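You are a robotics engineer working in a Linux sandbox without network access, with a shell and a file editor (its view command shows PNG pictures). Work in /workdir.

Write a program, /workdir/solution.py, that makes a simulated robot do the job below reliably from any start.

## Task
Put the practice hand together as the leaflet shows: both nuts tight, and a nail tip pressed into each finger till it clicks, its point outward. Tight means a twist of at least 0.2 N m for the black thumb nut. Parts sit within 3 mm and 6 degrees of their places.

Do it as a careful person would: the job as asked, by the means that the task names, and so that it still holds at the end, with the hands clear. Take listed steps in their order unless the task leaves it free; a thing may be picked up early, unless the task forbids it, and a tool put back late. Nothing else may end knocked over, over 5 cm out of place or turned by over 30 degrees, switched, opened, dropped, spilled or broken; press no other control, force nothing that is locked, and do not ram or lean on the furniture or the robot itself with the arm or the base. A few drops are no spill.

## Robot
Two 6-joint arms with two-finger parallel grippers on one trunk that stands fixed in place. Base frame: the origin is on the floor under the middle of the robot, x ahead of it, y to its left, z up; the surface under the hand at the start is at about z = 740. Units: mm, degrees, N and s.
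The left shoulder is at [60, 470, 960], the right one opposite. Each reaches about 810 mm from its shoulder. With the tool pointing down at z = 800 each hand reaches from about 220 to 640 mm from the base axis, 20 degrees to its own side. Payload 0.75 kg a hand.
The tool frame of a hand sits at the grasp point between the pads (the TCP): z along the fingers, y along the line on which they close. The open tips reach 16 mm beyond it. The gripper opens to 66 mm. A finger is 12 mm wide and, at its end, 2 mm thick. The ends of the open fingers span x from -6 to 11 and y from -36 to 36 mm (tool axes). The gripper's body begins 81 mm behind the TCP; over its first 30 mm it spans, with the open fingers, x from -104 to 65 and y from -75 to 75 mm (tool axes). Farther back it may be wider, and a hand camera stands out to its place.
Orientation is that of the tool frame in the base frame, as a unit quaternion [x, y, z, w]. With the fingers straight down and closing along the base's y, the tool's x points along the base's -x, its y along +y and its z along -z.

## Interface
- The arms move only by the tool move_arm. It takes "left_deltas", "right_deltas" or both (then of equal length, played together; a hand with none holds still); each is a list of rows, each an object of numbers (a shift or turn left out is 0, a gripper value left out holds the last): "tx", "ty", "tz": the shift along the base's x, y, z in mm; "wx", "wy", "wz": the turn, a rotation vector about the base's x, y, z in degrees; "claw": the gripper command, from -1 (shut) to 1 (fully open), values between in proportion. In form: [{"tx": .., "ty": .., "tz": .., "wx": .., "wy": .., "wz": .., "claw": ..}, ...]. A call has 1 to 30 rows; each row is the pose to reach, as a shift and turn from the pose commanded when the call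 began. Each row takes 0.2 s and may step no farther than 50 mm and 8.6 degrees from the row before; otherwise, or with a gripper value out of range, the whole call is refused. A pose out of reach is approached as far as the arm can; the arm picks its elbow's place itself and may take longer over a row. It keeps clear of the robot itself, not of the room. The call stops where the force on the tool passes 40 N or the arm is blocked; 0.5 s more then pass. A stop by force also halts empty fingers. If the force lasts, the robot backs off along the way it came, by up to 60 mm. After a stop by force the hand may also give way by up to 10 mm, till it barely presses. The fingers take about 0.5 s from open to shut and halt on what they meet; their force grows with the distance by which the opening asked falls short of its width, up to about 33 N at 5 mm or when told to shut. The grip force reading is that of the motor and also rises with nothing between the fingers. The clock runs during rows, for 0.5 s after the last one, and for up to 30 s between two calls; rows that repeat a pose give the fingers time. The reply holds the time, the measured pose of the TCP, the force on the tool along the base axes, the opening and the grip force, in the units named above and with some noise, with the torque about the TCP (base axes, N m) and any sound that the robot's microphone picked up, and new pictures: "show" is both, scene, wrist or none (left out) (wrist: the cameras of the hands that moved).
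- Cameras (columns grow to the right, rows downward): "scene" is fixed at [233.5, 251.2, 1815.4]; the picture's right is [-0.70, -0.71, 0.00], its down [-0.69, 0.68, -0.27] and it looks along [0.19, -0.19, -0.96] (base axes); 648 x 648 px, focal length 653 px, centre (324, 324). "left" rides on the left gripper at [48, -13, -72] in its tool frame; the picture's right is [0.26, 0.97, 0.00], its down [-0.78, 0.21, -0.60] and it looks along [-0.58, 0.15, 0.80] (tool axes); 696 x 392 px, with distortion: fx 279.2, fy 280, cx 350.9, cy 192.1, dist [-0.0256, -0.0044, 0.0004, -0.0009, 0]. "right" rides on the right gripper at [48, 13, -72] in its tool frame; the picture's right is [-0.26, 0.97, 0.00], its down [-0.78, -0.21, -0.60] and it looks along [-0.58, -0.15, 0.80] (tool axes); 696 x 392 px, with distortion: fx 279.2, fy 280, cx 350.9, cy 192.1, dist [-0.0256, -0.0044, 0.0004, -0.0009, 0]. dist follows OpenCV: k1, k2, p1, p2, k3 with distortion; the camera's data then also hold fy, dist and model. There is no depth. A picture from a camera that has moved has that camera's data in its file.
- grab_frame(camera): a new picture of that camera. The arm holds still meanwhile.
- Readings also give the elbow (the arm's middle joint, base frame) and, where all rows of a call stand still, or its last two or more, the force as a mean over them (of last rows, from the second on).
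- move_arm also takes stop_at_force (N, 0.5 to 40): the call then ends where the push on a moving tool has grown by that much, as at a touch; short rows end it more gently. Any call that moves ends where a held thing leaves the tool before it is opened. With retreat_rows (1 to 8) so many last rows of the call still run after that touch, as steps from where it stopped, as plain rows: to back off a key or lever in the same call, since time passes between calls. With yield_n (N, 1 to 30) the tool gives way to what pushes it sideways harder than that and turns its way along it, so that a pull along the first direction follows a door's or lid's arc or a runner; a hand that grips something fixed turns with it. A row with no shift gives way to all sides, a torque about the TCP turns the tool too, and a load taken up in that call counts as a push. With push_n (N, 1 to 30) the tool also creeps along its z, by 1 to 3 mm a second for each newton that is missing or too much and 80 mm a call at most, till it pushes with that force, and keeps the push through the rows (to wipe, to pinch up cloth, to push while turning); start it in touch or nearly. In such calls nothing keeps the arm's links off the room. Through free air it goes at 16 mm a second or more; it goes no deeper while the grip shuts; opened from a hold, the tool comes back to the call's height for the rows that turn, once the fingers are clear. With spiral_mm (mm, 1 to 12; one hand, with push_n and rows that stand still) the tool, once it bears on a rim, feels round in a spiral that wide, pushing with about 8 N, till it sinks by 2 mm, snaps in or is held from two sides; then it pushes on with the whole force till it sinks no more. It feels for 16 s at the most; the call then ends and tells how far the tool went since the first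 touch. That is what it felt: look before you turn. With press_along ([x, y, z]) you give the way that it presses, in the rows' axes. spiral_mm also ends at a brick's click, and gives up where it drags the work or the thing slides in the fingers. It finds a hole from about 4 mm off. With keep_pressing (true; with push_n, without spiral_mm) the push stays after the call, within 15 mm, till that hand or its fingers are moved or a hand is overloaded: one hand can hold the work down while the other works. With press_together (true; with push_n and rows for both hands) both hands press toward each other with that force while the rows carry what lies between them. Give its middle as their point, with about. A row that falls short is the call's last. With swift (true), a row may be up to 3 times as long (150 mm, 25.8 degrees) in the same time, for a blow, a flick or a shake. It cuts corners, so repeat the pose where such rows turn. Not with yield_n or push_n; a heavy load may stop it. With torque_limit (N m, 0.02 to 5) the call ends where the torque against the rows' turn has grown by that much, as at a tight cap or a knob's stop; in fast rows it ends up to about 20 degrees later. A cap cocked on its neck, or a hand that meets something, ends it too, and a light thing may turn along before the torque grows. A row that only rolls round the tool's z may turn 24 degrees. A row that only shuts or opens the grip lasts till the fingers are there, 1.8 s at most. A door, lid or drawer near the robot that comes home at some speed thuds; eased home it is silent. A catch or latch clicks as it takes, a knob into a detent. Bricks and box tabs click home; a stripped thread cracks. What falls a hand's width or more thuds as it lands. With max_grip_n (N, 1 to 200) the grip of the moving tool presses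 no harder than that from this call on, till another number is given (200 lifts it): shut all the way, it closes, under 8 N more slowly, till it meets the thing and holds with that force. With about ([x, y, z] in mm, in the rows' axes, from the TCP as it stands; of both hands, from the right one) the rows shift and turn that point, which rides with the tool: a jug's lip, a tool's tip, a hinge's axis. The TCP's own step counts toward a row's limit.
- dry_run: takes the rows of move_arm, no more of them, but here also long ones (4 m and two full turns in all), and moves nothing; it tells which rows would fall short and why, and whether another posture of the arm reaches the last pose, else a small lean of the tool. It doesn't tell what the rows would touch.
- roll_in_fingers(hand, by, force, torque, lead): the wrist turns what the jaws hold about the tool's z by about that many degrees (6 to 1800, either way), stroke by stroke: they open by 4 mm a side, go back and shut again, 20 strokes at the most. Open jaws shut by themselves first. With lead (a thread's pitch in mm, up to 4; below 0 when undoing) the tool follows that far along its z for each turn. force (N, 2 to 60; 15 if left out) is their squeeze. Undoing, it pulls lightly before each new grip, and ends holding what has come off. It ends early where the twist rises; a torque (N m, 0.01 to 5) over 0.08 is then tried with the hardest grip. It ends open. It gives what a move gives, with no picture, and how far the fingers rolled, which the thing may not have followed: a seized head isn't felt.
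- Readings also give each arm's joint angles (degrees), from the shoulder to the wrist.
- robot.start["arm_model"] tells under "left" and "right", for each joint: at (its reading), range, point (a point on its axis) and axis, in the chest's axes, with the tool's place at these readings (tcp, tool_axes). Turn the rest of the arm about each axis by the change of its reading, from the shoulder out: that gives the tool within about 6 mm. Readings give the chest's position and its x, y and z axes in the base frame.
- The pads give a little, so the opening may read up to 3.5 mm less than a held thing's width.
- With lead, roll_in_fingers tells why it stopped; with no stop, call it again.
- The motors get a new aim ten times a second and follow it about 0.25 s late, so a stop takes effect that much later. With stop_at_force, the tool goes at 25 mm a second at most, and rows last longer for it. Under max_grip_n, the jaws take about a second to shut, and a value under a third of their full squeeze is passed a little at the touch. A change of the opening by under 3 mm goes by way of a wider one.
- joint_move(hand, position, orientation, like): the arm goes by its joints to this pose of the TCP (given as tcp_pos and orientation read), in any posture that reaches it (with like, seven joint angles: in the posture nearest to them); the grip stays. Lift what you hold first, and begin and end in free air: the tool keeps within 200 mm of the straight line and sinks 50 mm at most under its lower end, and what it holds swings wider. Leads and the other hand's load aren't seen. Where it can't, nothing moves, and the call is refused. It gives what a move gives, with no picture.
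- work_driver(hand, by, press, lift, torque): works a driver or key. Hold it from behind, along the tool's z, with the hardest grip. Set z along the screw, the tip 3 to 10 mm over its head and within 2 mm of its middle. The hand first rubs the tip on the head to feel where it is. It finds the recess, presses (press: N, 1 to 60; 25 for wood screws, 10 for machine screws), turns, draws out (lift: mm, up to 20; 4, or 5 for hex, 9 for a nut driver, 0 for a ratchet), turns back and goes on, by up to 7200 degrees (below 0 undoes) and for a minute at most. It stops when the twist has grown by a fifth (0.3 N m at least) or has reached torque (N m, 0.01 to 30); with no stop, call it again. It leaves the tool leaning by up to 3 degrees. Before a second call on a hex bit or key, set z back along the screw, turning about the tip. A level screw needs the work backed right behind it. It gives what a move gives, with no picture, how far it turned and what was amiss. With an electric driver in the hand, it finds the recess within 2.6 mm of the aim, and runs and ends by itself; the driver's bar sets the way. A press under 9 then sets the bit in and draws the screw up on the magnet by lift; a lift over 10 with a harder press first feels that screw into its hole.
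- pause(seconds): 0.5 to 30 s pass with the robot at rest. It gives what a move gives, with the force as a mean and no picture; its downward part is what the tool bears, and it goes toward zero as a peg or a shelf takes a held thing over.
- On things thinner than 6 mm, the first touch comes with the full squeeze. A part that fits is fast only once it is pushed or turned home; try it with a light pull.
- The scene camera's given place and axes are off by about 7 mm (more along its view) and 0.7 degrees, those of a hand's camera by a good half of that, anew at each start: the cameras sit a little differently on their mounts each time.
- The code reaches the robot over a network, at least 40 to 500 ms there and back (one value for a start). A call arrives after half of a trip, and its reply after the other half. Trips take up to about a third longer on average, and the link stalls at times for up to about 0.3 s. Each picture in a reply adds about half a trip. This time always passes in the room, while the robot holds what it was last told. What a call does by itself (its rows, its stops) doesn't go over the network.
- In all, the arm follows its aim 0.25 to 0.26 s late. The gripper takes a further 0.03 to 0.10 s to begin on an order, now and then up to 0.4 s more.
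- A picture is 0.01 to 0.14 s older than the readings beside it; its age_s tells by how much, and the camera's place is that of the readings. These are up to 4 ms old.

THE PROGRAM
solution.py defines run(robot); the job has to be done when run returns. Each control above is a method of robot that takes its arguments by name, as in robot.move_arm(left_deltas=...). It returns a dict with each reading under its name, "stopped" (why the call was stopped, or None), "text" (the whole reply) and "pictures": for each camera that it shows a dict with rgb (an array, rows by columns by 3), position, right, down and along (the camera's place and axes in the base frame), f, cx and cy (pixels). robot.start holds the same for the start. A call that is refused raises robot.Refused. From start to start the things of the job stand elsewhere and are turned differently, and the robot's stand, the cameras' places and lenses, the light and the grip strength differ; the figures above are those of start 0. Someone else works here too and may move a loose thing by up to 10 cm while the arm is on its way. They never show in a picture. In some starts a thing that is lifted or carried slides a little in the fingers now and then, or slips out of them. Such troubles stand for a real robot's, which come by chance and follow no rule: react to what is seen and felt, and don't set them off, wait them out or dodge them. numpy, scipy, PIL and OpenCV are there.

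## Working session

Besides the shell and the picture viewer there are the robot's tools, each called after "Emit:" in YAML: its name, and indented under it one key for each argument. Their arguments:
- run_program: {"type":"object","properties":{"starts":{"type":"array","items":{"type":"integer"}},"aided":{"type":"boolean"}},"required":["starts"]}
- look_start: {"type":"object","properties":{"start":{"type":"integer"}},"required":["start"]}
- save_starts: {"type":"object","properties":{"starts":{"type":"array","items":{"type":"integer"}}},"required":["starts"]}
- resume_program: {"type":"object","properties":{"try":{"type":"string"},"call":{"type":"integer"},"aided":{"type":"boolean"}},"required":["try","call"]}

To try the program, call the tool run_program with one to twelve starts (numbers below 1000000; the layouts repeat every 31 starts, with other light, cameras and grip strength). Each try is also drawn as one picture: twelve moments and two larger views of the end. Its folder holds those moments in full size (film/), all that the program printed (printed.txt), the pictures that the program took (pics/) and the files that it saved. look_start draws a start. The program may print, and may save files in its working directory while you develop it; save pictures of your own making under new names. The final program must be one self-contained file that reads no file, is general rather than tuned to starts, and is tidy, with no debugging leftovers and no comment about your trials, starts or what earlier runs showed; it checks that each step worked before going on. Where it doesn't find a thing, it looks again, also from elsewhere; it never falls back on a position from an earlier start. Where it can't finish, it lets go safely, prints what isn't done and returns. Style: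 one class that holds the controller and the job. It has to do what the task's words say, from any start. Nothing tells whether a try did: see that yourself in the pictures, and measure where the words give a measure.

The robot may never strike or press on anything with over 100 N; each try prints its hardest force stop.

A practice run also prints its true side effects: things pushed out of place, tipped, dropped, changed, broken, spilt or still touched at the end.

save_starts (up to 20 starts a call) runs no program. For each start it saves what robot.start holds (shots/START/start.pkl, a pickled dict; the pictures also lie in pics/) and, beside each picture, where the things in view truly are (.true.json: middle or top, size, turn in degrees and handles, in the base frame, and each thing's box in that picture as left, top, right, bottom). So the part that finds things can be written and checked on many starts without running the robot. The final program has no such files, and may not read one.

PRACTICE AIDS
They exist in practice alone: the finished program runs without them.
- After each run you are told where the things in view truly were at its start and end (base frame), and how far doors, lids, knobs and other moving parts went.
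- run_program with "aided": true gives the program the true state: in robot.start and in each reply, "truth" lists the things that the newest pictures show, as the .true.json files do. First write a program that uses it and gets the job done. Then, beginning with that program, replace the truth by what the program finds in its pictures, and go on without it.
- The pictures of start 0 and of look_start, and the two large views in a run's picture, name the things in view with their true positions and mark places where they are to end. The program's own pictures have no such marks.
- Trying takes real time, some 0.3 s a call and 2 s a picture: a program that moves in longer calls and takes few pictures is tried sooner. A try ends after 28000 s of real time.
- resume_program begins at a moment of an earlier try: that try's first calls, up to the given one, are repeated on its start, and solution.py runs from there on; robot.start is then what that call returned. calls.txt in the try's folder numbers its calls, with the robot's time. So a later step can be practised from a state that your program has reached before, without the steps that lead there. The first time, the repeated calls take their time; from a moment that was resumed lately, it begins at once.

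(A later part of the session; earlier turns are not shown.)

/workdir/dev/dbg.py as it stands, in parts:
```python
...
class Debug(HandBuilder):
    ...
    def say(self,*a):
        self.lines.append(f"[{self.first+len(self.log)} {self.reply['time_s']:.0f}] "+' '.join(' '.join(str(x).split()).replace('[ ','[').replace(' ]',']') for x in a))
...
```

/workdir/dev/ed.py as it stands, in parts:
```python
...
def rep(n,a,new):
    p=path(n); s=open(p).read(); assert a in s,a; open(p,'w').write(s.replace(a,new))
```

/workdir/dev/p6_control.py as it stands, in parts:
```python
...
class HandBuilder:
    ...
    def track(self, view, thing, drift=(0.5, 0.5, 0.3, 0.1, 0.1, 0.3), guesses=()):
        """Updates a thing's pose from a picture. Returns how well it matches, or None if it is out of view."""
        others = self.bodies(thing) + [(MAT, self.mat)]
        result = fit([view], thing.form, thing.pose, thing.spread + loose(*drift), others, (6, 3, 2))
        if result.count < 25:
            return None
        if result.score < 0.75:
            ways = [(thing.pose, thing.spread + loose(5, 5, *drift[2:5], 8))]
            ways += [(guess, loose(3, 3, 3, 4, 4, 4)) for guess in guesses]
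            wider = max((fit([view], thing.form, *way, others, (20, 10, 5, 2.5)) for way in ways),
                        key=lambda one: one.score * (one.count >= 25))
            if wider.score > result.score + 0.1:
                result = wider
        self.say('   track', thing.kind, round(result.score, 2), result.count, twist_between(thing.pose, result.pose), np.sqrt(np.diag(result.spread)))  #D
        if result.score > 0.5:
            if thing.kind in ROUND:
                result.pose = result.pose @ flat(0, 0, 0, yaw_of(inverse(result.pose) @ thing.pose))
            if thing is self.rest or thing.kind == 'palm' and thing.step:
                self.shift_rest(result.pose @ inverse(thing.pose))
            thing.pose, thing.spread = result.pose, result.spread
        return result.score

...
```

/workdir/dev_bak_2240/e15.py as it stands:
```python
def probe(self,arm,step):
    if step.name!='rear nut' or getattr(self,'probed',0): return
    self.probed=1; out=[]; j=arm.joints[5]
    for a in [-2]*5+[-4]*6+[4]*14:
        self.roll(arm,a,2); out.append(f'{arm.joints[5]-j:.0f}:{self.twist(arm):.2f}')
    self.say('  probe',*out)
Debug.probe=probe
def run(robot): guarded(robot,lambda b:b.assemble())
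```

```bash
cd /workdir/dev; cat p5_plan.py p7_choose.py dbg.py e15.py mk.sh
```

```text
# ---------------------------------------------------------------- the leaflet's steps and the grips

def leaflet_steps():
    """Each step seats a part on the rest or on an earlier step's part, from `entry` mm above its seat.

    `mouth` is the point of the part that has to meet its mate. It slides on till it is `stop` mm above its seat.
    """
    def step(name, kind, seat, entry, base=None, mouth=0.0, stop=0.0):
        return Record(name=name, kind=kind, seat=seat, entry=entry, base=base, mouth=np.array([mouth, 0, 0]),
                      stop=stop, part=None)

    risers = [step(f'{name} riser', 'riser', flat(*stud, 12), 63.5) for name, stud in zip(('rear', 'front'), STUDS)]
    bolster = step('bolster', 'bolster', flat(82, 10, 12, 90), 11.5)
    palm = step('palm shell', 'palm', flat(-46, 10, 30), 45.5, mouth=-14)
    dome = step('domed shell', 'dome', flat(-46, 10, 48), 27.5, mouth=-14)
    nuts = [step(f'{name} nut', 'nut', flat(*stud, 62), 13.5, stop=6.5) for name, stud in zip(('rear', 'front'), STUDS)]
    fingers, nails = [], []
    for (x, y, yaw), name, kind in zip(
            PEGS, ('thumb', 'index finger', 'middle finger', 'ring finger', 'little finger'),
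            ('thumb', 'medium finger', 'long finger', 'medium finger', 'short finger')):
        half = FINGERS[kind][0] / 2
        fingers.append(step(name, kind, flat(x, y, 10, yaw) @ flat(half - 10, 0, 0), 7.5, palm, mouth=10 - half))
        nails.append(step(f'nail of the {name}', 'nail', flat(half - 12.5, 0, 11.2), 6, fingers[-1]))
    return risers + [bolster, palm] + fingers + [dome] + nuts + nails


# Place and width of what the rest can be pulled by.
HANDLES = [((*POST, 24), 27.8), ((*STUDS[0], 24), 5.9)] + [((*pin, 16), 5.9) for pin in PINS]
# Where the jaws' tips may pinch a part: point, direction along the jaws, width, and cost.
PINCHES = {
    'riser': [((0, 0, z), yaw, 28, cost) for yaw in range(0, 180, 15) for z, cost in ((8, 0), (13, 0.8))],
    'nut': [((0, 0, z), yaw, 25.5, cost) for yaw in range(0, 180, 15) for z, cost in ((6, 0), (10, 1))],
    'bolster': [((x, 0, 14), 0, 48, abs(x) / 40) for x in (0, -22, 22, -45, 45)],
    'palm': [((x, 2.6, z), 0, 43.2, abs(x) / 40 + cost) for x in (0, -20, 22, -40) for z, cost in ((12.5, 0), (14, 1))],
    'dome': [((x, 0, z), 0, 58, z - 1.5 + cost) for x, cost in ((-40, 0), (-48, 0.6)) for z in (1.5, 2.5, 3.5)],
    **{kind: [((10 - length / 2, 0, 3.5), 0, 13.2, 0), ((6 - length / 2, 0, 3.5), 0, 13.2, 0.4),
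              ((tang + 10 - length / 2, 0, 7.5), 0, width, 0.3), ((length / 2 - 32, 0, 7), 0, width, 0.4),
              ((tang + 10 - length / 2, 0, 11.5), 0, width, 1.2)]
       for kind, (length, width, tang) in FINGERS.items()},
    'nail': [((0.8, 0, 0.5), 0, 14, 0)],
    'rest': [(place, yaw, width, 0) for place, width in HANDLES for yaw in range(0, 180, 30)],
}


@lru_cache(None)
def grips_for(kind):
    """All grips on an upright part: tool poses in its frame, widths, costs, and further costs at its seat."""
    leans = (0, -10, 10, -18, 18, -25, 25, -31, 31, -37, 37, 43)
    cants = (0, -9, 9, -18, 18, -27, 27) if kind in FINGERS else (0, -9, 9, -16, 16) if kind == 'bolster' else (0,)
    rows = []
    for point, yaw, width, cost in PINCHES[kind]:
        overhang = abs(point[0] + FINGERS[kind][0] / 2 - 10) / 12 if kind in FINGERS else 0
        rows += [(pose(point, tool_axes(yaw + flip, lean, cant)) @ pose(-TIP), width,
                  cost + (lean / (15 if kind == 'nail' else 28)) ** 2 + abs(cant) / 6,
                  OUT_OF_REACH if cant or kind == 'dome' and abs(lean) > 20 else overhang)
                 for flip in (0, 180) for lean in leans for cant in cants if width > 14 or not cant]
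    floor = PLATE_TOP + 1 if kind == 'rest' else FORMS[kind].points[:, 2].min()
    rows = [row for row in rows if all(
        carry(frame, form.points)[:, 2].min() > floor and
        (kind == 'rest' or gap((form, frame), (FORMS[kind], pose()), 0) > -0.3)
        for form, frame in gripper_bodies(row[0], row[1] + 1))]
    return Record(**dict(zip(('tools', 'widths', 'costs', 'seating'), map(np.array, zip(*rows)))))


def righting(kind, frame, cant):
    """Grips on a toppled part that are canted so much, and the attitude that the opposite cant gives it."""
    form, grips = FORMS[kind], grips_for(kind)
    axis = unit(np.cross(UP, frame[2, :3]) * [1, kind in ROUND, 0])
    closing = grips.tools[:, :3, 1]
    usable = (abs(closing[:, 2]) * cant < 0.1) & (grips.widths > 14)
    if kind in ROUND:
        usable = abs(closing @ axis) > 0.99
    tools = pose(form.middle, turn(axis * (tilt_of(frame) - cant))) @ pose(-form.middle) @ grips.tools[usable]
    attitude = turn(axis * (2 * cant - tilt_of(frame)))
    return (Record(tools=tools, widths=grips.widths[usable], costs=grips.costs[usable], seating=grips.seating[usable]),
            pose(-UP * (form.points @ attitude[2]).min(), attitude))


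def turns_of(kind):
    """The turns that leave a part looking the same."""
    return np.array([flat(0, 0, 0, yaw) for yaw in range(0, 360, SYMMETRY.get(kind, 360))])


def pull_arc(handle, heading):
    """The poses that the rest takes, in its own frame, as a handle is pulled along a heading that turns with it."""
    offset, pull = np.multiply(handle, [1, 1, 0]), rz(heading)[:, 0] * PULL_STRIDE
    spin = np.cross(offset, pull)[2] / (FRICTION_RADIUS ** 2 + offset @ offset) / RAD
    stride = pose(offset + pull, rz(spin)) @ pose(-offset)
    return [np.linalg.matrix_power(stride, count) for count in range(11)]


def pull_effort(starts, ends):
    """About how many pulls it takes to get the rest from some poses to others."""
    cosine = np.clip((starts[..., :2, 0] * ends[..., :2, 0]).sum(axis=-1), -1, 1)
    return np.hypot(norm((starts - ends)[..., :2, 3], axis=-1), 200 * np.arccos(cosine)) / 100


def plate_gaps(rests, points):
    """How near the plate comes to a set of points, for each of many poses of the rest."""
    local = (points[:, :2] - rests[..., None, :2, 3]) @ rests[..., :2, :2]
    return norm(np.maximum(abs(local) - PLATE_SIZE / 2, 0), axis=-1).min(axis=-1)


def footprint(form):
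    """Points spread over a body as seen from above, in its own frame."""
    return form.middle + form.half * [(x, y, 0) for x in np.linspace(-1, 1, 7) for y in (-1, 0, 1)]


FRICTION_RADIUS, PULL_STRIDE = 115, 14
PULLS = np.array([[pull_arc(place, heading) for heading in range(0, 360, 30)] for place, _ in HANDLES])
REST_PLACES = np.array([flat(x, y, 0, yaw) for x in range(-110, 51, 10) for y in range(-40, 91, 10)
                        for yaw in range(0, 360, 10)])
# The tool on a nut's seat while it screws the nut down, and how far it turns either way.
SCREWING, STROKE = pose(UP * 22, DOWN), 150
SPOTS = np.array([flat(x, y, 0, yaw) for x in range(-125, 126, 25) for y in range(-525, 526, 25)
                  for yaw in range(0, 360, 30)])

# Where a tool goes, in its own axes, to see a seat past the part that it holds.
ASIDES = [(0, 0, 0), (-42, 0, 0), (-15, 70, -12), (-15, -70, -12), (-90, 0, -25), (45, 0, -25), (0, 0, 0)]
# Where an arm looks first: point on its half of the mat, distance, heading of the camera, opening of the jaws.
SURVEY = [(-120, 440, 300, 0, 66), (-150, 340, 280, -20, 20), (-70, 200, 290, -40, 66), (-70, 90, 280, -130, 20),
          (-160, 100, 310, -190, 20), (90, 0, 310, -190, 20), (170, 40, 310, -190, 20), (100, 220, 290, -50, 20),
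          (50, 360, 290, -120, 20), (0, 510, 310, -110, 20), (130, 470, 310, -180, 20), (230, 350, 290, -190, 66)]

    # ------------------------------------------------------------ choosing grips and places

    def seat_of(self, step):
        """Where a step's part belongs now."""
        if step.base is None:
            return self.rest.pose @ step.seat
        return (step.base.part.pose if step.base.part else self.seat_of(step.base)) @ step.seat

    def free_spots(self, thing, kept_clear=()):
        """Poses in which a part can be put down flat, with room for the jaws round it."""
        taken = [carry(frame, form.points) for form, frame in self.bodies(thing) + list(kept_clear)]
        room = cv2.distanceTransform(vacancy(self.mat, taken), cv2.DIST_L2, 3) * CELL
        spots = SPOTS[::12] if thing.kind in ROUND else SPOTS
        points = footprint(thing.form) @ spots[:, :2, :3].transpose(0, 2, 1) + spots[:, None, :2, 3]
        room = sample(room, (points - MAP_CORNER) / CELL).min(axis=1)
        on_mat = (abs(points) < MAT_SIZE / 2 - 4).all(axis=(1, 2))
        beside = ((abs(points) > [-1, MAT_SIZE[1] / 2 + 16]) & (abs(points) < [175, TABLE_SIDE - 60])).all(axis=(1, 2))
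        chosen = self.dice.permutation(np.nonzero((on_mat | beside) & (room > 16))[0])[:500]
        spots = self.mat @ spots[chosen]
        spots[beside[chosen], 2, 3] = TABLE_TOP
        perches = [rider.pose @ flat(45, y, 14) for rider in self.riders() for y in (-20, 20)
                   if (rider.kind, thing.kind) == ('dome', 'nut')]
        return np.array([*spots, *perches]), np.r_[np.maximum(40 - room[chosen], 0) / 50, np.ones(len(perches))]

    def awkwardness(self, rests):
        """What the nuts and the nails would cost the arms, for each of many poses of the rest."""
        total = 0
        for step in self.steps:
            seats = (rests @ inverse(self.rest.pose) @ self.seat_of(step))[..., None, :, :]
            if step.kind == 'nut':
                costs = [strain(arm, seats @ turns_of('bolster') @ SCREWING) for arm in self.arms]
            elif step.kind == 'nail':
                grips = grips_for('nail')
                tipping = np.maximum(-(inverse(self.mat) @ seats)[..., 0, 3] - MAT_SIZE[0] / 2 - 10, 0) / 5
                costs = [strain(arm, seats @ grips.tools) + strain(arm, self.mat @ HOLDER_PLACES[2] @ grips.tools) +
                         grips.costs + tipping for arm in self.arms]
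            else:
                continue
            total += np.interp(np.min(costs, axis=(0, -1)), (0, 6, OUT_OF_REACH, 200), (0, 6, 12, 100))
        return total

    def leeway(self, rests):
        """How much room poses of the rest leave to the nails' holders, the mat's front edge and the leaflet."""
        local = inverse(self.mat) @ rests
        back = local[..., 0, 3] + abs(local[..., 0, :2]) @ PLATE_SIZE / 2
        return np.min([plate_gaps(local, np.array([place[:3, 3] for place in HOLDER_PLACES[:2]])) - 30,
                       local[..., 0, 3] + MAT_SIZE[0] / 2 - 35, TABLE_BACK - 25 - back], axis=0)

    def plan_drag(self, leniency):
        """The next pull of the rest toward a place within reach, or None if it is near enough."""
        here, places = self.rest.pose, self.mat @ REST_PLACES
        places = places[self.leeway(places) > 3]
        costs = self.awkwardness(places) + pull_effort(here, places) / 2
        target = places[costs.argmin()]
        self.say('DRAG', self.where(here)[[0, 1, 3]].round(), self.awkwardness(here).round(1), self.where(target)[[0, 1, 3]].round(), self.awkwardness(target).round(1))  #D
        if self.awkwardness(here) < costs.min() + leniency and self.leeway(here) > -12:
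            return None
        pulls = PULLS.reshape(-1, *PULLS.shape[2:])
        firsts = here @ pulls
        seconds = firsts[:, :, None, None] @ pulls[:, ::2]
        least = min(self.leeway(here), 0) - 0.1
        handles = np.repeat([[*place, 1] for place, _ in HANDLES], PULLS.shape[1], axis=0)[:, None, :, None]
        barred = []
        for legs in (firsts, seconds):
            stretch = [norm((legs @ handles)[..., :2, 0] - arm.shoulder[:2], axis=-1) for arm in self.arms]
            too_far = np.maximum.accumulate(stretch, axis=-1).min(axis=0) > 690 - 25 * min(self.mishaps, 3)
            barred.append(too_far | (np.minimum.accumulate(self.leeway(legs), axis=-1) < least))
        lengths = np.arange(pulls.shape[1])
        costs = 3 * pull_effort(seconds, target) + OUT_OF_REACH * barred[1] + (lengths / 12 + 0.4 * (lengths > 0))[::2]
        costs += (OUT_OF_REACH * (barred[0] | (lengths == 0)) + lengths / 12)[..., None, None]
        shortlist = np.argsort(costs, axis=None)[:600]
        first, length, second, more = (index[:, None] for index in np.unravel_index(shortlist, costs.shape))
        ways = np.hstack([firsts[first, np.minimum(lengths, length)],
                          seconds[first, length, second, np.minimum(lengths[:seconds.shape[3]], more)]])
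        things = [thing for thing in self.things if thing.kind not in ('rest', 'nail') and not thing.step]
        gaps = np.array([plate_gaps(ways, carry(thing.pose, footprint(thing.form))) for thing in things])
        hits = gaps < np.minimum(gaps[..., :1] - 1, 14) + (gaps[..., :1] < 1)
        best = (costs.flat[shortlist] + hits.any(axis=2).sum(axis=0)).argmin()
        way = ways[best, :length[best, 0] + 1]
        return Record(way=way, handle=handles[first[best, 0], 0, :3, 0], swept=ways[best, ::2],
                      in_the_way=[thing for thing, hit in zip(things, hits) if hit[best, :len(way)].any()])

    def crowding(self, tool, width, ignored):
        """What it costs to have the jaws round a part here, for want of room."""
        room = self.clearance(tool, min(width + 5, WIDE_OPEN), None, ignored)
        return OUT_OF_REACH if room < 0 else max(3 - room, 0) / 6

    def plan(self, thing, step=None, kept_clear=(), cant=30):
        """The first move of the easiest way for a part to its seat, or without a step to any free spot.

        Where no single grip will do, the part is put down and gripped anew, twice at most.
        """
        grips, turns = grips_for(thing.kind), turns_of(thing.kind)
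        spots, spot_costs = self.free_spots(thing, kept_clear) if thing.kind != 'nail' else (turns[:0], [])
        toppled = tilt_of(thing.pose) > 55 and thing.kind != 'nail'
        if toppled:
            grips, attitude = righting(thing.kind, thing.pose, cant)
            step, spots = None, spots @ attitude
        seats = self.seat_of(step) @ turns if step else turns[:0]
        frames = np.concatenate([[thing.pose], seats, spots])
        at_seat, at_spot = slice(1, 1 + len(seats)), slice(1 + len(seats), None)
        tools = frames[None] @ grips.tools[:, None]
        raised = tools.copy()
        raised[..., 2, 3] += 25
        raised[:, at_seat, 2, 3] += step.entry - 15 if step else 0
        costs = np.array([np.maximum(strain(arm, tools), strain(arm, raised)) for arm in self.arms])
        costs[..., at_seat] += grips.seating[:, None]
        costs[..., 0] += 1 + tools[:, 0, 2, 2] + self.dice.random(costs.shape[:2]) * min(self.mishaps, 3) / 2
        checked, ignored = set(), [thing] + ([step.base.part] if step and step.kind == 'nail' else [])
        while len(checked) < 300:
            to_go = np.r_[OUT_OF_REACH, np.zeros(len(seats)), np.add(spot_costs, OUT_OF_REACH * bool(step))]
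            for legs in range(3):
                onward = costs + to_go
                totals = costs + (grips.costs + onward.min(axis=2))[..., None]
                if totals[..., 0].min() < RELAY_COST * (legs + 1):
                    break
                to_go[at_spot] = np.minimum(to_go[at_spot], totals.min(axis=(0, 1))[at_spot] + spot_costs + RELAY_COST)
            hand, row = np.unravel_index(totals[..., 0].argmin(), totals.shape[:2])
            column, cost = onward[hand, row].argmin(), totals[hand, row, 0]
            if cost >= OUT_OF_REACH:
                break
            needed = {(row, 0), (row, column)}
            if step and column > len(seats):
                next_grip = np.unravel_index(totals[..., column].argmin(), totals.shape[:2])
                needed |= {(next_grip[1], column), (next_grip[1], onward[next_grip].argmin())}
            extra = {pair: self.crowding(tools[pair], grips.widths[pair[0]], ignored) for pair in needed - checked}
            if sum(extra.values()) < min(0.01 + len(checked) / 20, 5):
                return Record(cost=cost, arm=self.arms[hand], thing=thing, grip=grips.tools[row], ignored=ignored,
                              width=grips.widths[row], goal=frames[column],
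                              turn=turns[column - 1] if column <= len(seats) else None)
            for (row, column), cost in extra.items():
                costs[:, row, column] += cost
            checked |= needed
        return self.plan(thing, None, kept_clear, 0) if toppled and cant else Record(cost=OUT_OF_REACH, thing=thing)


import pickle, time, io, zlib, base64
np.set_printoptions(precision=2,suppress=True,linewidth=250)
RESUME=None
class Proxy:
    def __init__(s,robot,b): s.robot=robot; s.b=b; s.start=robot.start; s.Refused=robot.Refused
    def __getattr__(s,name):
        def f(**kw):
            b=s.b; b.snap()
            r=getattr(s.robot,name)(**kw)
            b.log.append(dict(control=name,kw={k:(v[-1:]+[len(v)] if 'deltas' in k else v) for k,v in kw.items()},reply={k:v for k,v in r.items() if k!='pictures'},pics=list(r.get('pictures',{})),before=b.state() if r.get('pictures') else None,aims=[getattr(a,'aim',None) for a in b.arms]))
            extra=[l for l in r['text'].split('\n') if not l.startswith(('left_','right_','chest','time_s','left joints','right joints','stopped','truth','picture','stops so')) and l.strip()]
            if extra and name!='grab_frame': b.say('  TEXT',*[e.replace('approached as far as the arm can','') for e in extra])
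            return r
        return f
class Pk(pickle.Pickler):
    def persistent_id(s,o):
        if isinstance(o,Record):
            for k,v in FORMS.items():
                if o is v: return k
class Upk(pickle.Unpickler):
    def persistent_load(s,k): return FORMS[k]
class Debug(HandBuilder):
    def __init__(self,robot):
        self.log=[]; self.lines=[]; self.t0=time.time(); self.first=0
        if RESUME:
            self.first,self.st,blob,aims=pickle.loads(zlib.decompress(base64.b85decode(RESUME)))
            self.__dict__.update(Upk(io.BytesIO(blob)).load()); self.robot=Proxy(robot,self)
            for a in self.arms:
                p=self.st['pictures'][a.name]; a.maps=lens_maps(dict(p,rgb=np.zeros(p['rgb'],np.uint8)))
            for a,m in zip(self.arms,aims): a.aim=m
            self.note(robot.start)
        else:
            self.st={k:v for k,v in robot.start.items() if k!='pictures'}; self.st['pictures']={h:dict(p,rgb=p['rgb'].shape) for h,p in robot.start['pictures'].items()}
            super().__init__(Proxy(robot,self))
    def say(self,*a):
        self.lines.append(f"[{self.first+len(self.log)} {self.reply['time_s']:.0f}] "+' '.join(' '.join(str(x).split()).replace('[ ','[').replace(' ]',']') for x in a))
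    def where(self,T): return np.r_[T[:3,3],yaw_of(T),tilt_of(T)].round(1)
    def snap(self):
        if not self.log: return
        if self.log[-1]['pics']: self.log[-1]['after']=self.state()
        maps=[a.maps for a in self.arms]
        for a in self.arms: a.maps=None
        f=io.BytesIO(); Pk(f).dump({k:v for k,v in self.__dict__.items() if k not in('robot','log','lines','t0','first','st','reply','views')})
        for a,m in zip(self.arms,maps): a.maps=m
        self.log[-1]['blob']=f.getvalue()
    def state(self):
        return dict(mat=self.mat,errors=[a.errors.copy() for a in self.arms],gains=[a.gains.copy() for a in self.arms],mounts=[a.mount for a in self.arms],
            things=[(t.kind,t.pose.copy(),t.spread.copy(),t.step and t.step.name,[a.name for a in self.arms if a.held is t]) for t in self.things])
    def dump(self):
        self.snap()
        if self.log: self.log[-1]['after']=self.state()
        pickle.dump(dict(start=self.st,log=self.log,first=self.first),open('log.pkl','wb')); open('trace.txt','w').write('\n'.join(self.lines)+'\n')
        print('wall',round(time.time()-self.t0),'cpu',round(time.process_time()))
def guarded(robot,f):
    b=Debug(robot)
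    try: f(b)
    except Exception:
        import traceback; print(traceback.format_exc()[-600:]); b.lines.append(traceback.format_exc())
    b.dump()
def run(robot): guarded(robot,lambda b:b.assemble())
#!/bin/bash
cd /workdir; cat dev/p[0-9]*.py dev/dbg.py "$@" > solution.py; python3 -m py_compile solution.py; date
```

```bash
cd /workdir/dev; cat p4_find.py; cat tb.sh tr.sh sm.py; cat t26.py t27.py t19.py
```

```text
# ---------------------------------------------------------------- finding things

VIEW_SLACK = loose(0.3, 0.3, 0.3, 0.07, 0.07, 0.07)
CELL = 1.5
MAP_CORNER = np.array([TABLE_FRONT - 20, -TABLE_SIDE])
MAP_SHAPE = (int(2 * TABLE_SIDE / CELL), int((TABLE_BACK + 70 - TABLE_FRONT) / CELL))


def colour_classes(rgb):
    """How much each pixel looks like blue, white, skin, purple and red, from 0 to 1."""
    red, green, blue = np.moveaxis(np.log(np.maximum(rgb, 0) + np.maximum(rgb - 200, 0) ** 2 / 70 + 12), -1, 0)

    def above(value, limit):
        return np.clip(0.5 + (value - limit) / 0.08, 0, 1)

    classes = {BLUE: above(blue - red, 0.26) * above(green - red, 0.07), RED: above(red - green, 0.72),
               PURPLE: above(red - green, 0.1) * above(blue - green, 0.22) * above(blue - red, -0.1)}
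    classes[RED] *= 1 - classes[PURPLE]
    classes[SKIN] = above(red - green, 0.125) * above(red - blue, 0.2) * (1 - classes[RED])
    classes[WHITE] = np.clip(1 - sum(classes.values()), 0, 1)
    return classes


def find_mat(view):
    """The pose of the middle of the mat's top, from a picture that shows most of it."""
    blue = colour_classes(view.rgb * np.float32([1.1, 1, 1]))[BLUE] * (view.rgb[..., 2] > 50)
    cells = np.stack(np.meshgrid(np.arange(-400, 400, 5), np.arange(-700, 700, 5), 0), axis=-1)[:, :, 0]
    best, guess = 0.2, None
    for yaw in range(-30, 31, 2):
        frame = flat(500, 0, MAT_TOP, yaw)
        share = cv2.blur(sample(blue, project(view, carry(frame, cells))[0]), tuple((MAT_SIZE / 5).astype(int)))
        if share.max() > best:
            best, guess = share.max(), frame @ pose(cells.reshape(-1, 3)[share.argmax()])
    if guess is None:
        return None
    return fit([view], MAT, guess, loose(40, 40, 0.001, 0.001, 0.001, 4), spans=(25, 10, 5)).pose


def grid_marks(view, mat, span):
    """Marks on the lines printed on the mat, with the light ridges found beside them."""
    points, ways = [], []
    for axis in (0, 1):
        ticks = [np.linspace(-size / 2, size / 2, 2 * cells + 1)[int(index == axis)::2]
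                 for index, (size, cells) in enumerate(zip(GRID_SIZE, GRID_CELLS))]
        points.append(np.stack(np.meshgrid(*ticks, 0), axis=-1).reshape(-1, 3))
        ways.append(np.tile(np.eye(3)[axis], (len(points[-1]), 1)))
    points, ways = np.vstack(points), np.vstack(ways)
    pixels, depth = project(view, carry(mat, points))
    steep = unit(view.pose[:3, 3] - carry(mat, points))[:, 2] > 0.6
    keep = steep & (depth > 30) & (sample(view.clear, pixels) > 0.99)
    if keep.sum() < 10:
        return None
    along = project(view, carry(mat, points + ways))[0] - pixels
    marks = Record(points=points[keep], pixels=pixels[keep], normal=unit(along[keep]) @ [[0, 1], [-1, 0]])
    steps, colours, clear = cross_sections(view, marks, span, np.linspace(-5, 5, 7))
    light = colours.mean(axis=2)
    bare = ((colour_classes(colours)[BLUE] > 0.5) & clear).all(axis=1, keepdims=True)
    ridge = light[:, 3:-3] - (light[:, :-6] + light[:, 6:]) / 2
    marks.offset, height = peaks(ridge * bare, steps[3:-3], 1.0)
    marks.trust = np.minimum(height / 5, 1) * height / np.maximum(height[:, :1], 1e-6)
    return marks


def calibrate(arm, views, mat, span, with_grid=False):
    """Adjusts an arm's errors till its jaws and the mat lie in its pictures where they show."""
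    mat_marks, jaw_marks = [], []
    for view in views:
        close = Record(**vars(view))
        close.pose, close.clear = camera_mount(arm, arm.errors), np.ones_like(view.clear)
        for form, frame in jaw_bodies(pose(), view.opening, JAWS):
            marks = outline(close, form, frame, jaw_bodies(pose(), view.opening, JAW_BASES), 100)
            if marks:
                jaw_marks.append((close, find_edges(close, marks, min(span, 4) if mat is not None else span), frame))
        place_view(view, arm)
        if mat is not None:
            marks = outline(view, MAT, mat, [])
            lines = with_grid and grid_marks(view, mat, span)
            mat_marks += [(view, found) for found in (marks and find_edges(view, marks, span), lines) if found]
    for width in span * np.array([0.9, 0.6, 0.45, 0.35]):
        terms = []
        for view, marks, frame in jaw_marks:
            view.pose = camera_mount(arm, arm.errors)
            slopes = np.eye(len(arm.errors))[MOUNT]
            terms.append((slopes, len(jaw_marks) * loose(0.2, 0.2, 0.2, 0.2, 0.2, 0.2),
                          *equations(view, marks, frame, view.pose[:3, 3], width if mat is None else 1.2)))
        for view, marks in mat_marks:
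            view.pose, slopes = camera_slopes(arm, arm.errors, view.joints)
            terms.append((slopes, VIEW_SLACK, *equations(view, marks, mat, view.pose[:3, 3], width)))
        certainty = np.diag(ERROR_SIGMAS ** -2)
        pull = -certainty @ arm.errors
        for slopes, slack, own_certainty, own_pull in terms:
            damped = slopes.T @ np.linalg.inv(np.eye(6) + own_certainty @ slack)
            certainty, pull = certainty + damped @ own_certainty @ slopes, pull - damped @ own_pull
        arm.errors += np.linalg.solve(certainty, pull)
    return np.mean([np.mean(abs(marks.miss[marks.trust[:, 0] > 0.5]) < 1.5) for _, marks in mat_marks
                    if marks.trust.max() > 0.5] or 0)


def place_view(view, arm):
    """Gives a hand camera's picture its true pose, and blanks the jaws in it."""
    view.tool = true_tool(arm.shoulder, arm.errors, view.joints)
    view.pose = view.tool @ camera_mount(arm, arm.errors)
    covered = np.ones(view.clear.shape, np.uint8)
    covered[1:-1, 1:-1] = 0
    for form, frame in jaw_bodies(view.tool, view.opening, JAWS + JAW_BASES):
        corners = project(view, carry(frame, form.points))[0]
        cv2.fillConvexPoly(covered, cv2.convexHull(corners.round().astype(np.int32)), 1)
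    view.clear = 1 - cv2.dilate(covered, np.ones((7, 7), np.uint8)).astype(np.float32)


def ground_under(slabs, points):
    """Height under each point of the table or of the (pose of the top, size) slabs that lie on it."""
    heights = np.full(points.shape[:-1], TABLE_TOP)
    for top, size in slabs:
        heights[(abs(carry(inverse(top), points)[..., :2]) < size / 2).all(axis=-1)] = top[2, 3]
    return heights


def colour_maps(views, slabs, height):
    """The table from above, as a map for each tint: 1 where it shows, -1 where it doesn't, 0 unseen."""
    mat = slabs[0][0]
    cells = np.stack(np.meshgrid(*map(np.arange, MAP_SHAPE[::-1])), axis=-1) * CELL + MAP_CORNER
    points = carry(mat, np.dstack([cells, np.zeros(MAP_SHAPE)]))
    points[..., 2] = cv2.blur(ground_under(slabs, points), (15, 15)) + height
    maps, total = {}, np.full(MAP_SHAPE, 1e-12, np.float32)
    for view in views:
        pixels, depth = project(view, points)
        sight = points - view.pose[:3, 3]
        floor = cells[..., 0] - sight @ mat[:3, 0] * height / sight[..., 2] < TABLE_FRONT
        seen = (sample(view.clear, pixels) > 0.99) & (depth > 30)
        weight = (seen * (-sight[..., 2] / norm(sight, axis=2)) ** 16 * (200 / sight[..., 2]) ** 4).astype(np.float32)
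        rgb = sample(view.rgb, pixels)
        classes = colour_classes(rgb)
        classes[SKIN] *= ~floor
        light = rgb.max(axis=2) + 5
        for tint, size, limit in ((HOLE, 7, 0.25), (BLACK, 27, 0.3)):
            around = cv2.morphologyEx(light, cv2.MORPH_CLOSE, np.ones((size, size), np.uint8))
            classes[tint] = np.clip((1 - light / around - limit) / 0.2, 0, 1)
        classes[BLACK] *= 1 - classes[BLUE] - classes[PURPLE] - classes[RED]
        classes[WHITE] *= 1 - classes[BLACK]
        for tint, share in classes.items():
            maps[tint] = maps.get(tint, 0) + weight * (2 * share - 1)
        total += weight
    return {tint: (votes / total).astype(np.float32) for tint, votes in maps.items()}


def vacancy(mat, outlines):
    """A map of the table that is 0 within the outlines of sets of points, and 1 elsewhere."""
    vacant = np.ones(MAP_SHAPE, np.uint8)
    for points in outlines:
        corners = (carry(inverse(mat), points)[:, :2] - MAP_CORNER) / CELL
        cv2.fillConvexPoly(vacant, cv2.convexHull(corners.round().astype(np.int32)), 0)
    return vacant


def stencils(form, axes, cell):
    """Weights over a body seen from above, for each tint. They sum to one on a perfect match."""
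    half = int((norm(form.points @ axes[:2].T, axis=1).max() + 9) / cell)
    canvas = np.zeros((2 * half + 1, 2 * half + 1), np.uint8)
    for tint, points in sorted(form.pieces, key=lambda piece: (piece[1] @ axes[2]).max()):
        corners = ((points @ axes[:2].T / cell + half) * 16).round().astype(np.int32)
        cv2.fillConvexPoly(canvas, cv2.convexHull(corners), int(tint), shift=4)
    masks = {tint: canvas == tint for tint in set(form.tints) - {STEEL}}
    weights = {tint: mask / np.sqrt(mask.sum()) for tint, mask in masks.items() if mask.any()}
    ring = (cv2.dilate(canvas, np.ones((7, 7), np.uint8)) > 0) & (canvas == 0)
    if set(weights) != {WHITE, HOLE}:
        weights[form.tints[0]] -= ring / np.sqrt(ring.sum())
    total = sum(abs(weight).sum() for weight in weights.values())
    return {tint: (weight / total).astype(np.float32) for tint, weight in weights.items()}


def likely_places(maps, vacant, mat, kind, side, count):
    """The poses on the table at which a kind of thing, turned onto one side, matches the colour maps best."""
    form = FORMS[kind]
    coarse = 1 + int(form.radius / 65)
    maps = {tint: np.ascontiguousarray(cv2.blur(maps[tint], (coarse | 1,) * 2)[::coarse, ::coarse])
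            for tint in set(form.tints) - {STEEL}}
    best, heading = 0, 0
    for yaw in range(0, 360, 360 if kind in ROUND and side[2, 2] > 0.9 else 6 if form.radius > 25 else 15):
        score = sum(cv2.filter2D(maps[tint], -1, weights, borderType=cv2.BORDER_CONSTANT)
                    for tint, weights in stencils(form, rz(yaw) @ side, CELL * coarse).items())
        best, heading = np.maximum(best, score), np.where(score > best, yaw, heading)
    places, best = [], best * vacant[::coarse, ::coarse]
    while len(places) < count and best.max() > 0.4:
        row, column = np.unravel_index(best.argmax(), best.shape)
        spot = np.array([column, row]) * CELL * coarse + MAP_CORNER
        places.append(mat @ pose([*spot, 0], rz(heading[row, column]) @ side))
        cv2.circle(best, (int(column), int(row)), 13, 0, -1)
    return places


def lying_poses(form, slabs, frame):
    """The ways in which a body may lie here, flat or tipped over a slab's edge, each with its spread."""
    points = carry(frame, form.points)
    grounds = np.unique(ground_under(slabs, points))
    rocking = 0.3 if tilt_of(frame) < 5 else 8
    ways = [(shifted(frame, UP * (ground - points[:, 2].min())), loose(6, 6, 0.5, rocking, rocking, 6))
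            for ground in grounds[[0, -1]]]
    if grounds[-1] > MAT_TOP + 2 * PLATE_TOP:
        return [(shifted(frame, UP * (ground - points[:, 2].min() - 2)), loose(6, 6, 4, 10, 10, 6))
                for ground in np.unique(grounds // 4 * 4 + 2)]
    if len(grounds) == 1:
        return ways[:1]
    top, size = next(slab for slab in slabs if slab[0][2, 3] == grounds[-1])
    middle, drop = carry(frame, form.middle), np.ptp(grounds)
    local = carry(inverse(top), middle)[:2]
    axis = np.argmax(abs(local) - size / 2)
    outward = top[:3, axis] * np.sign(local[axis])
    overhang = abs(local[axis]) - size[axis] / 2
    extent = ((points - middle) @ outward).max()
    ways = [way for way, possible in zip(ways, (overhang > extent - 6, overhang < 0.2 * extent + 4)) if possible]
    for lying in {max(extent + overhang + change, 1.5 * drop) for change in ((-6, 0) if extent < 25 else (0,))}:
        if lying > 0.6 * extent:
            axes = turn(np.cross(UP, outward) * np.arcsin(drop / lying) / RAD)
            tipped = pose(middle, axes) @ shifted(frame, -middle)
            lowest = carry(tipped, form.points)[:, 2].min()
            ways.append((shifted(tipped, UP * (grounds[0] - lowest)), loose(6, 6, 1.2, 6, 6, 6)))
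    return ways


def best_views(views, form, frame, count):
    """The pictures that show a body best."""
    def worth(view):
        pixels, depth = project(view, carry(frame, form.points))
        shown = ((sample(view.clear, pixels) > 0.99) & (depth > 20)).mean()
        sight = view.pose[:3, 3] - frame[:3, 3]
        return shown ** 2 * sight[2] / norm(sight) ** 2

    return [view for view in sorted(views, key=worth, reverse=True)[:count] if worth(view) > 0]


def gap(first, second, enough=25.0):
    """About how far apart two (shape, pose) bodies are; below zero if they overlap."""
    apart = norm(carry(first[1], first[0].middle) - carry(second[1], second[0].middle))
    if apart > first[0].radius + second[0].radius + enough:
        return enough
    least = enough
    for (form, frame), (other, other_frame) in ((first, second), (second, first)):
        points = carry(inverse(other_frame) @ frame, form.samples)
        points = points[(abs(points - other.middle) < other.half + least).all(axis=1)]
        if len(points):
            heights = points @ other.planes[:, :3].T + other.planes[:, 3]
            least = min(least, np.maximum.reduceat(heights, other.starts, axis=1).min())
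    return least
#!/bin/bash
# troubles per start
for d in /workdir/runs/$(printf %03d $1)_start*; do echo "${d##*_start}: $(grep -E 'TROUBLE' $d/trace.txt | sed -E 's/^\[([0-9]+) [0-9]+\] TROUBLE (the )?/\1 /' | cut -c1-60 | awk '{n=$1; $1=""; if($0==l)c++; else {if(l!="")printf "%s%s%s; ",f,l,(c>1?" x"c:""); l=$0;c=1;f=n}} END{printf "%s%s%s",f,l,(c>1?" x"c:"")}')"; done
#!/bin/bash
# tr.sh RUN START FROM TO [grep -v pattern]
awk -v a=$3 -v b=$4 '{n=substr($1,2)+0; if(n>=a&&n<=b)print}' /workdir/runs/$(printf %03d $1)_start$2/trace.txt | sed -E 's/^(.* track [^]]*\]) \[.*/\1/; s/^\[([0-9]+) [0-9]+\]/\1/' | grep -Ev "${5:-XXXX}" | cut -c1-${W:-150}
# summary of a run's traces: per move, attempts and troubles
import sys,glob,re
for f in sorted(glob.glob(f'/workdir/runs/{int(sys.argv[1]):03d}_start*/trace.txt')):
    if len(sys.argv)>2 and not any(f'_start{s}/' in f for s in sys.argv[2:]): continue
    out=[]; 
    for l in open(f):
        m=re.match(r'\[(\d+) (\d+)\] (.*)',l)
        if not m: out.append(['!'+l.strip()[:150],0,0]); continue
        t=m.group(3)
        if t.startswith('MOVE'):
            mm=re.match(r'MOVE (.*?) (-?[\d.]+) (left|right)',t); nm=mm.group(1).replace('nail of the ','N-').replace(' finger','').replace(' shell','')
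            out.append([f"{m.group(1)}:{nm}({mm.group(3)[0]}{mm.group(2)}{' relay' if 'relay' in t else ''})",0,0])
        elif t.startswith('approach') and out: out[-1][1]+=1
        elif t.startswith('enter') and out: out[-1][2]+=1
        elif t.startswith(('TROUBLE','TEXT','TIGHT','DONE','NOT','NOTE')): out.append([f"<{m.group(1)} {t[:110]}>",0,0])
        last=m.group(2)
    print(f.split('/')[-2],last+'s:',' '.join(o[0]+(f"x{o[1]-1}/{o[2]}" if o[1]>2 else '') for o in out))
from t19 import *
for a in sys.argv[1:]:
    n,st,c,kind=a.split(':'); r=Run(n,st); c=int(c); b=load(r,c-1); v=r.at(c); arm=b.arms[HANDS.index(v.arm.name)]
    t=min((t for t in b.things if t.kind==kind),key=lambda t:norm((t.pose-arm.tool)[:3,3]))
    b.track_held(v,arm) if arm.held is t else b.track(v,t,(2,2,.5,1,1,2))
from t19 import *
def marks_img(v,form,P,others,half=45,scale=4,gamma=0.6):
    m=find_edges(v,outline(v,form,P,others),2.5); equations(v,m,P,P[:3,3],0.8)
    c=m.pixels.mean(axis=0).astype(int); x0,y0=max(c[0]-half,0),max(c[1]-half,0)
    im=(255*(np.clip(v.rgb[y0:y0+2*half,x0:x0+2*half,::-1],0,255)/255)**gamma).astype(np.uint8); im=cv2.resize(im,None,fx=scale,fy=scale,interpolation=cv2.INTER_CUBIC)
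    for p,e,pl in zip(m.pixels,m.miss,m.plain):
        cv2.circle(im,tuple(int(x) for x in ((p-[x0,y0]+.5)*scale)),1 if pl<1 else 2,(0,255,0) if abs(e)<1.2 else (0,0,255),-1)
    return im
if __name__=='__main__':
  ims=[]
  for a in sys.argv[1:]:
    n,st,c,kind=a.split(':'); r=Run(n,st); c=int(c); b=load(r,c-1); v=r.at(c); arm=b.arms[HANDS.index(v.arm.name)]
    t=min((t for t in b.things if t.kind==kind),key=lambda t:norm((t.pose-arm.tool)[:3,3]))
    b.track_held(v,arm) if arm.held is t else b.track(v,t,(2,2,.5,1,1,2))
    ims.append(marks_img(v,t.form,t.pose,b.bodies(t)+[(MAT,b.mat)]))
  mont(ims,'/workdir/v/a.png',4,1)
# offline re-identify: t19.py RUN START STATE_CALL view calls...
from R import *
import io,time
exec(open('/workdir/dev/dbg.py').read().split('class Pk(')[1].join(['class Pk(','']).split('class Debug')[0])
def load(r,n):
    b=object.__new__(Quiet); b.__dict__.update(Upk(io.BytesIO(r.log[n-r.first-1]['blob'])).load()); b.__dict__.setdefault('lost',None); return b
if __name__=='__main__':
    a=list(map(int,sys.argv[1:])); r=Run(a[0],a[1]); b=load(r,a[2]); vs=[r.view(i) for i in r.idx if a[2]<=i+r.first<a[3]]
    print(len(vs),[k for k in FORMS if b.lacking(k)]); t=time.time(); b.identify(vs); print(round(time.time()-t,1),np.round(b.hunches[:3]))
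    mont([draw2(v,b.bodies()) for v in vs[:4]],'/workdir/v/a.png',2,1)
```

```bash
cd /workdir/dev; cat ed.py; python3 - <<'EOF'
from ed import *
rep(6,"""        self.say('   track', thing.kind""","""        # Much of a nut's rim is lost in its own shadow.
        result.score += 0.1 * (thing.kind == 'nut')
        self.say('   track', thing.kind""")
EOF
bash mk.sh dev/e15.py
```

```text
def path(n):
    import glob; return glob.glob(f'/workdir/dev/p{n}_*.py')[0]
def sub(n,a,b,new):
    p=path(n); s=open(p).read(); i=s.index(a); j=s.index(b,i+1) if b else len(s); open(p,'w').write(s[:i]+new+s[j:])
def rep(n,a,new):
    p=path(n); s=open(p).read(); assert a in s,a; open(p,'w').write(s.replace(a,new))
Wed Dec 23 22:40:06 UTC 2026
```

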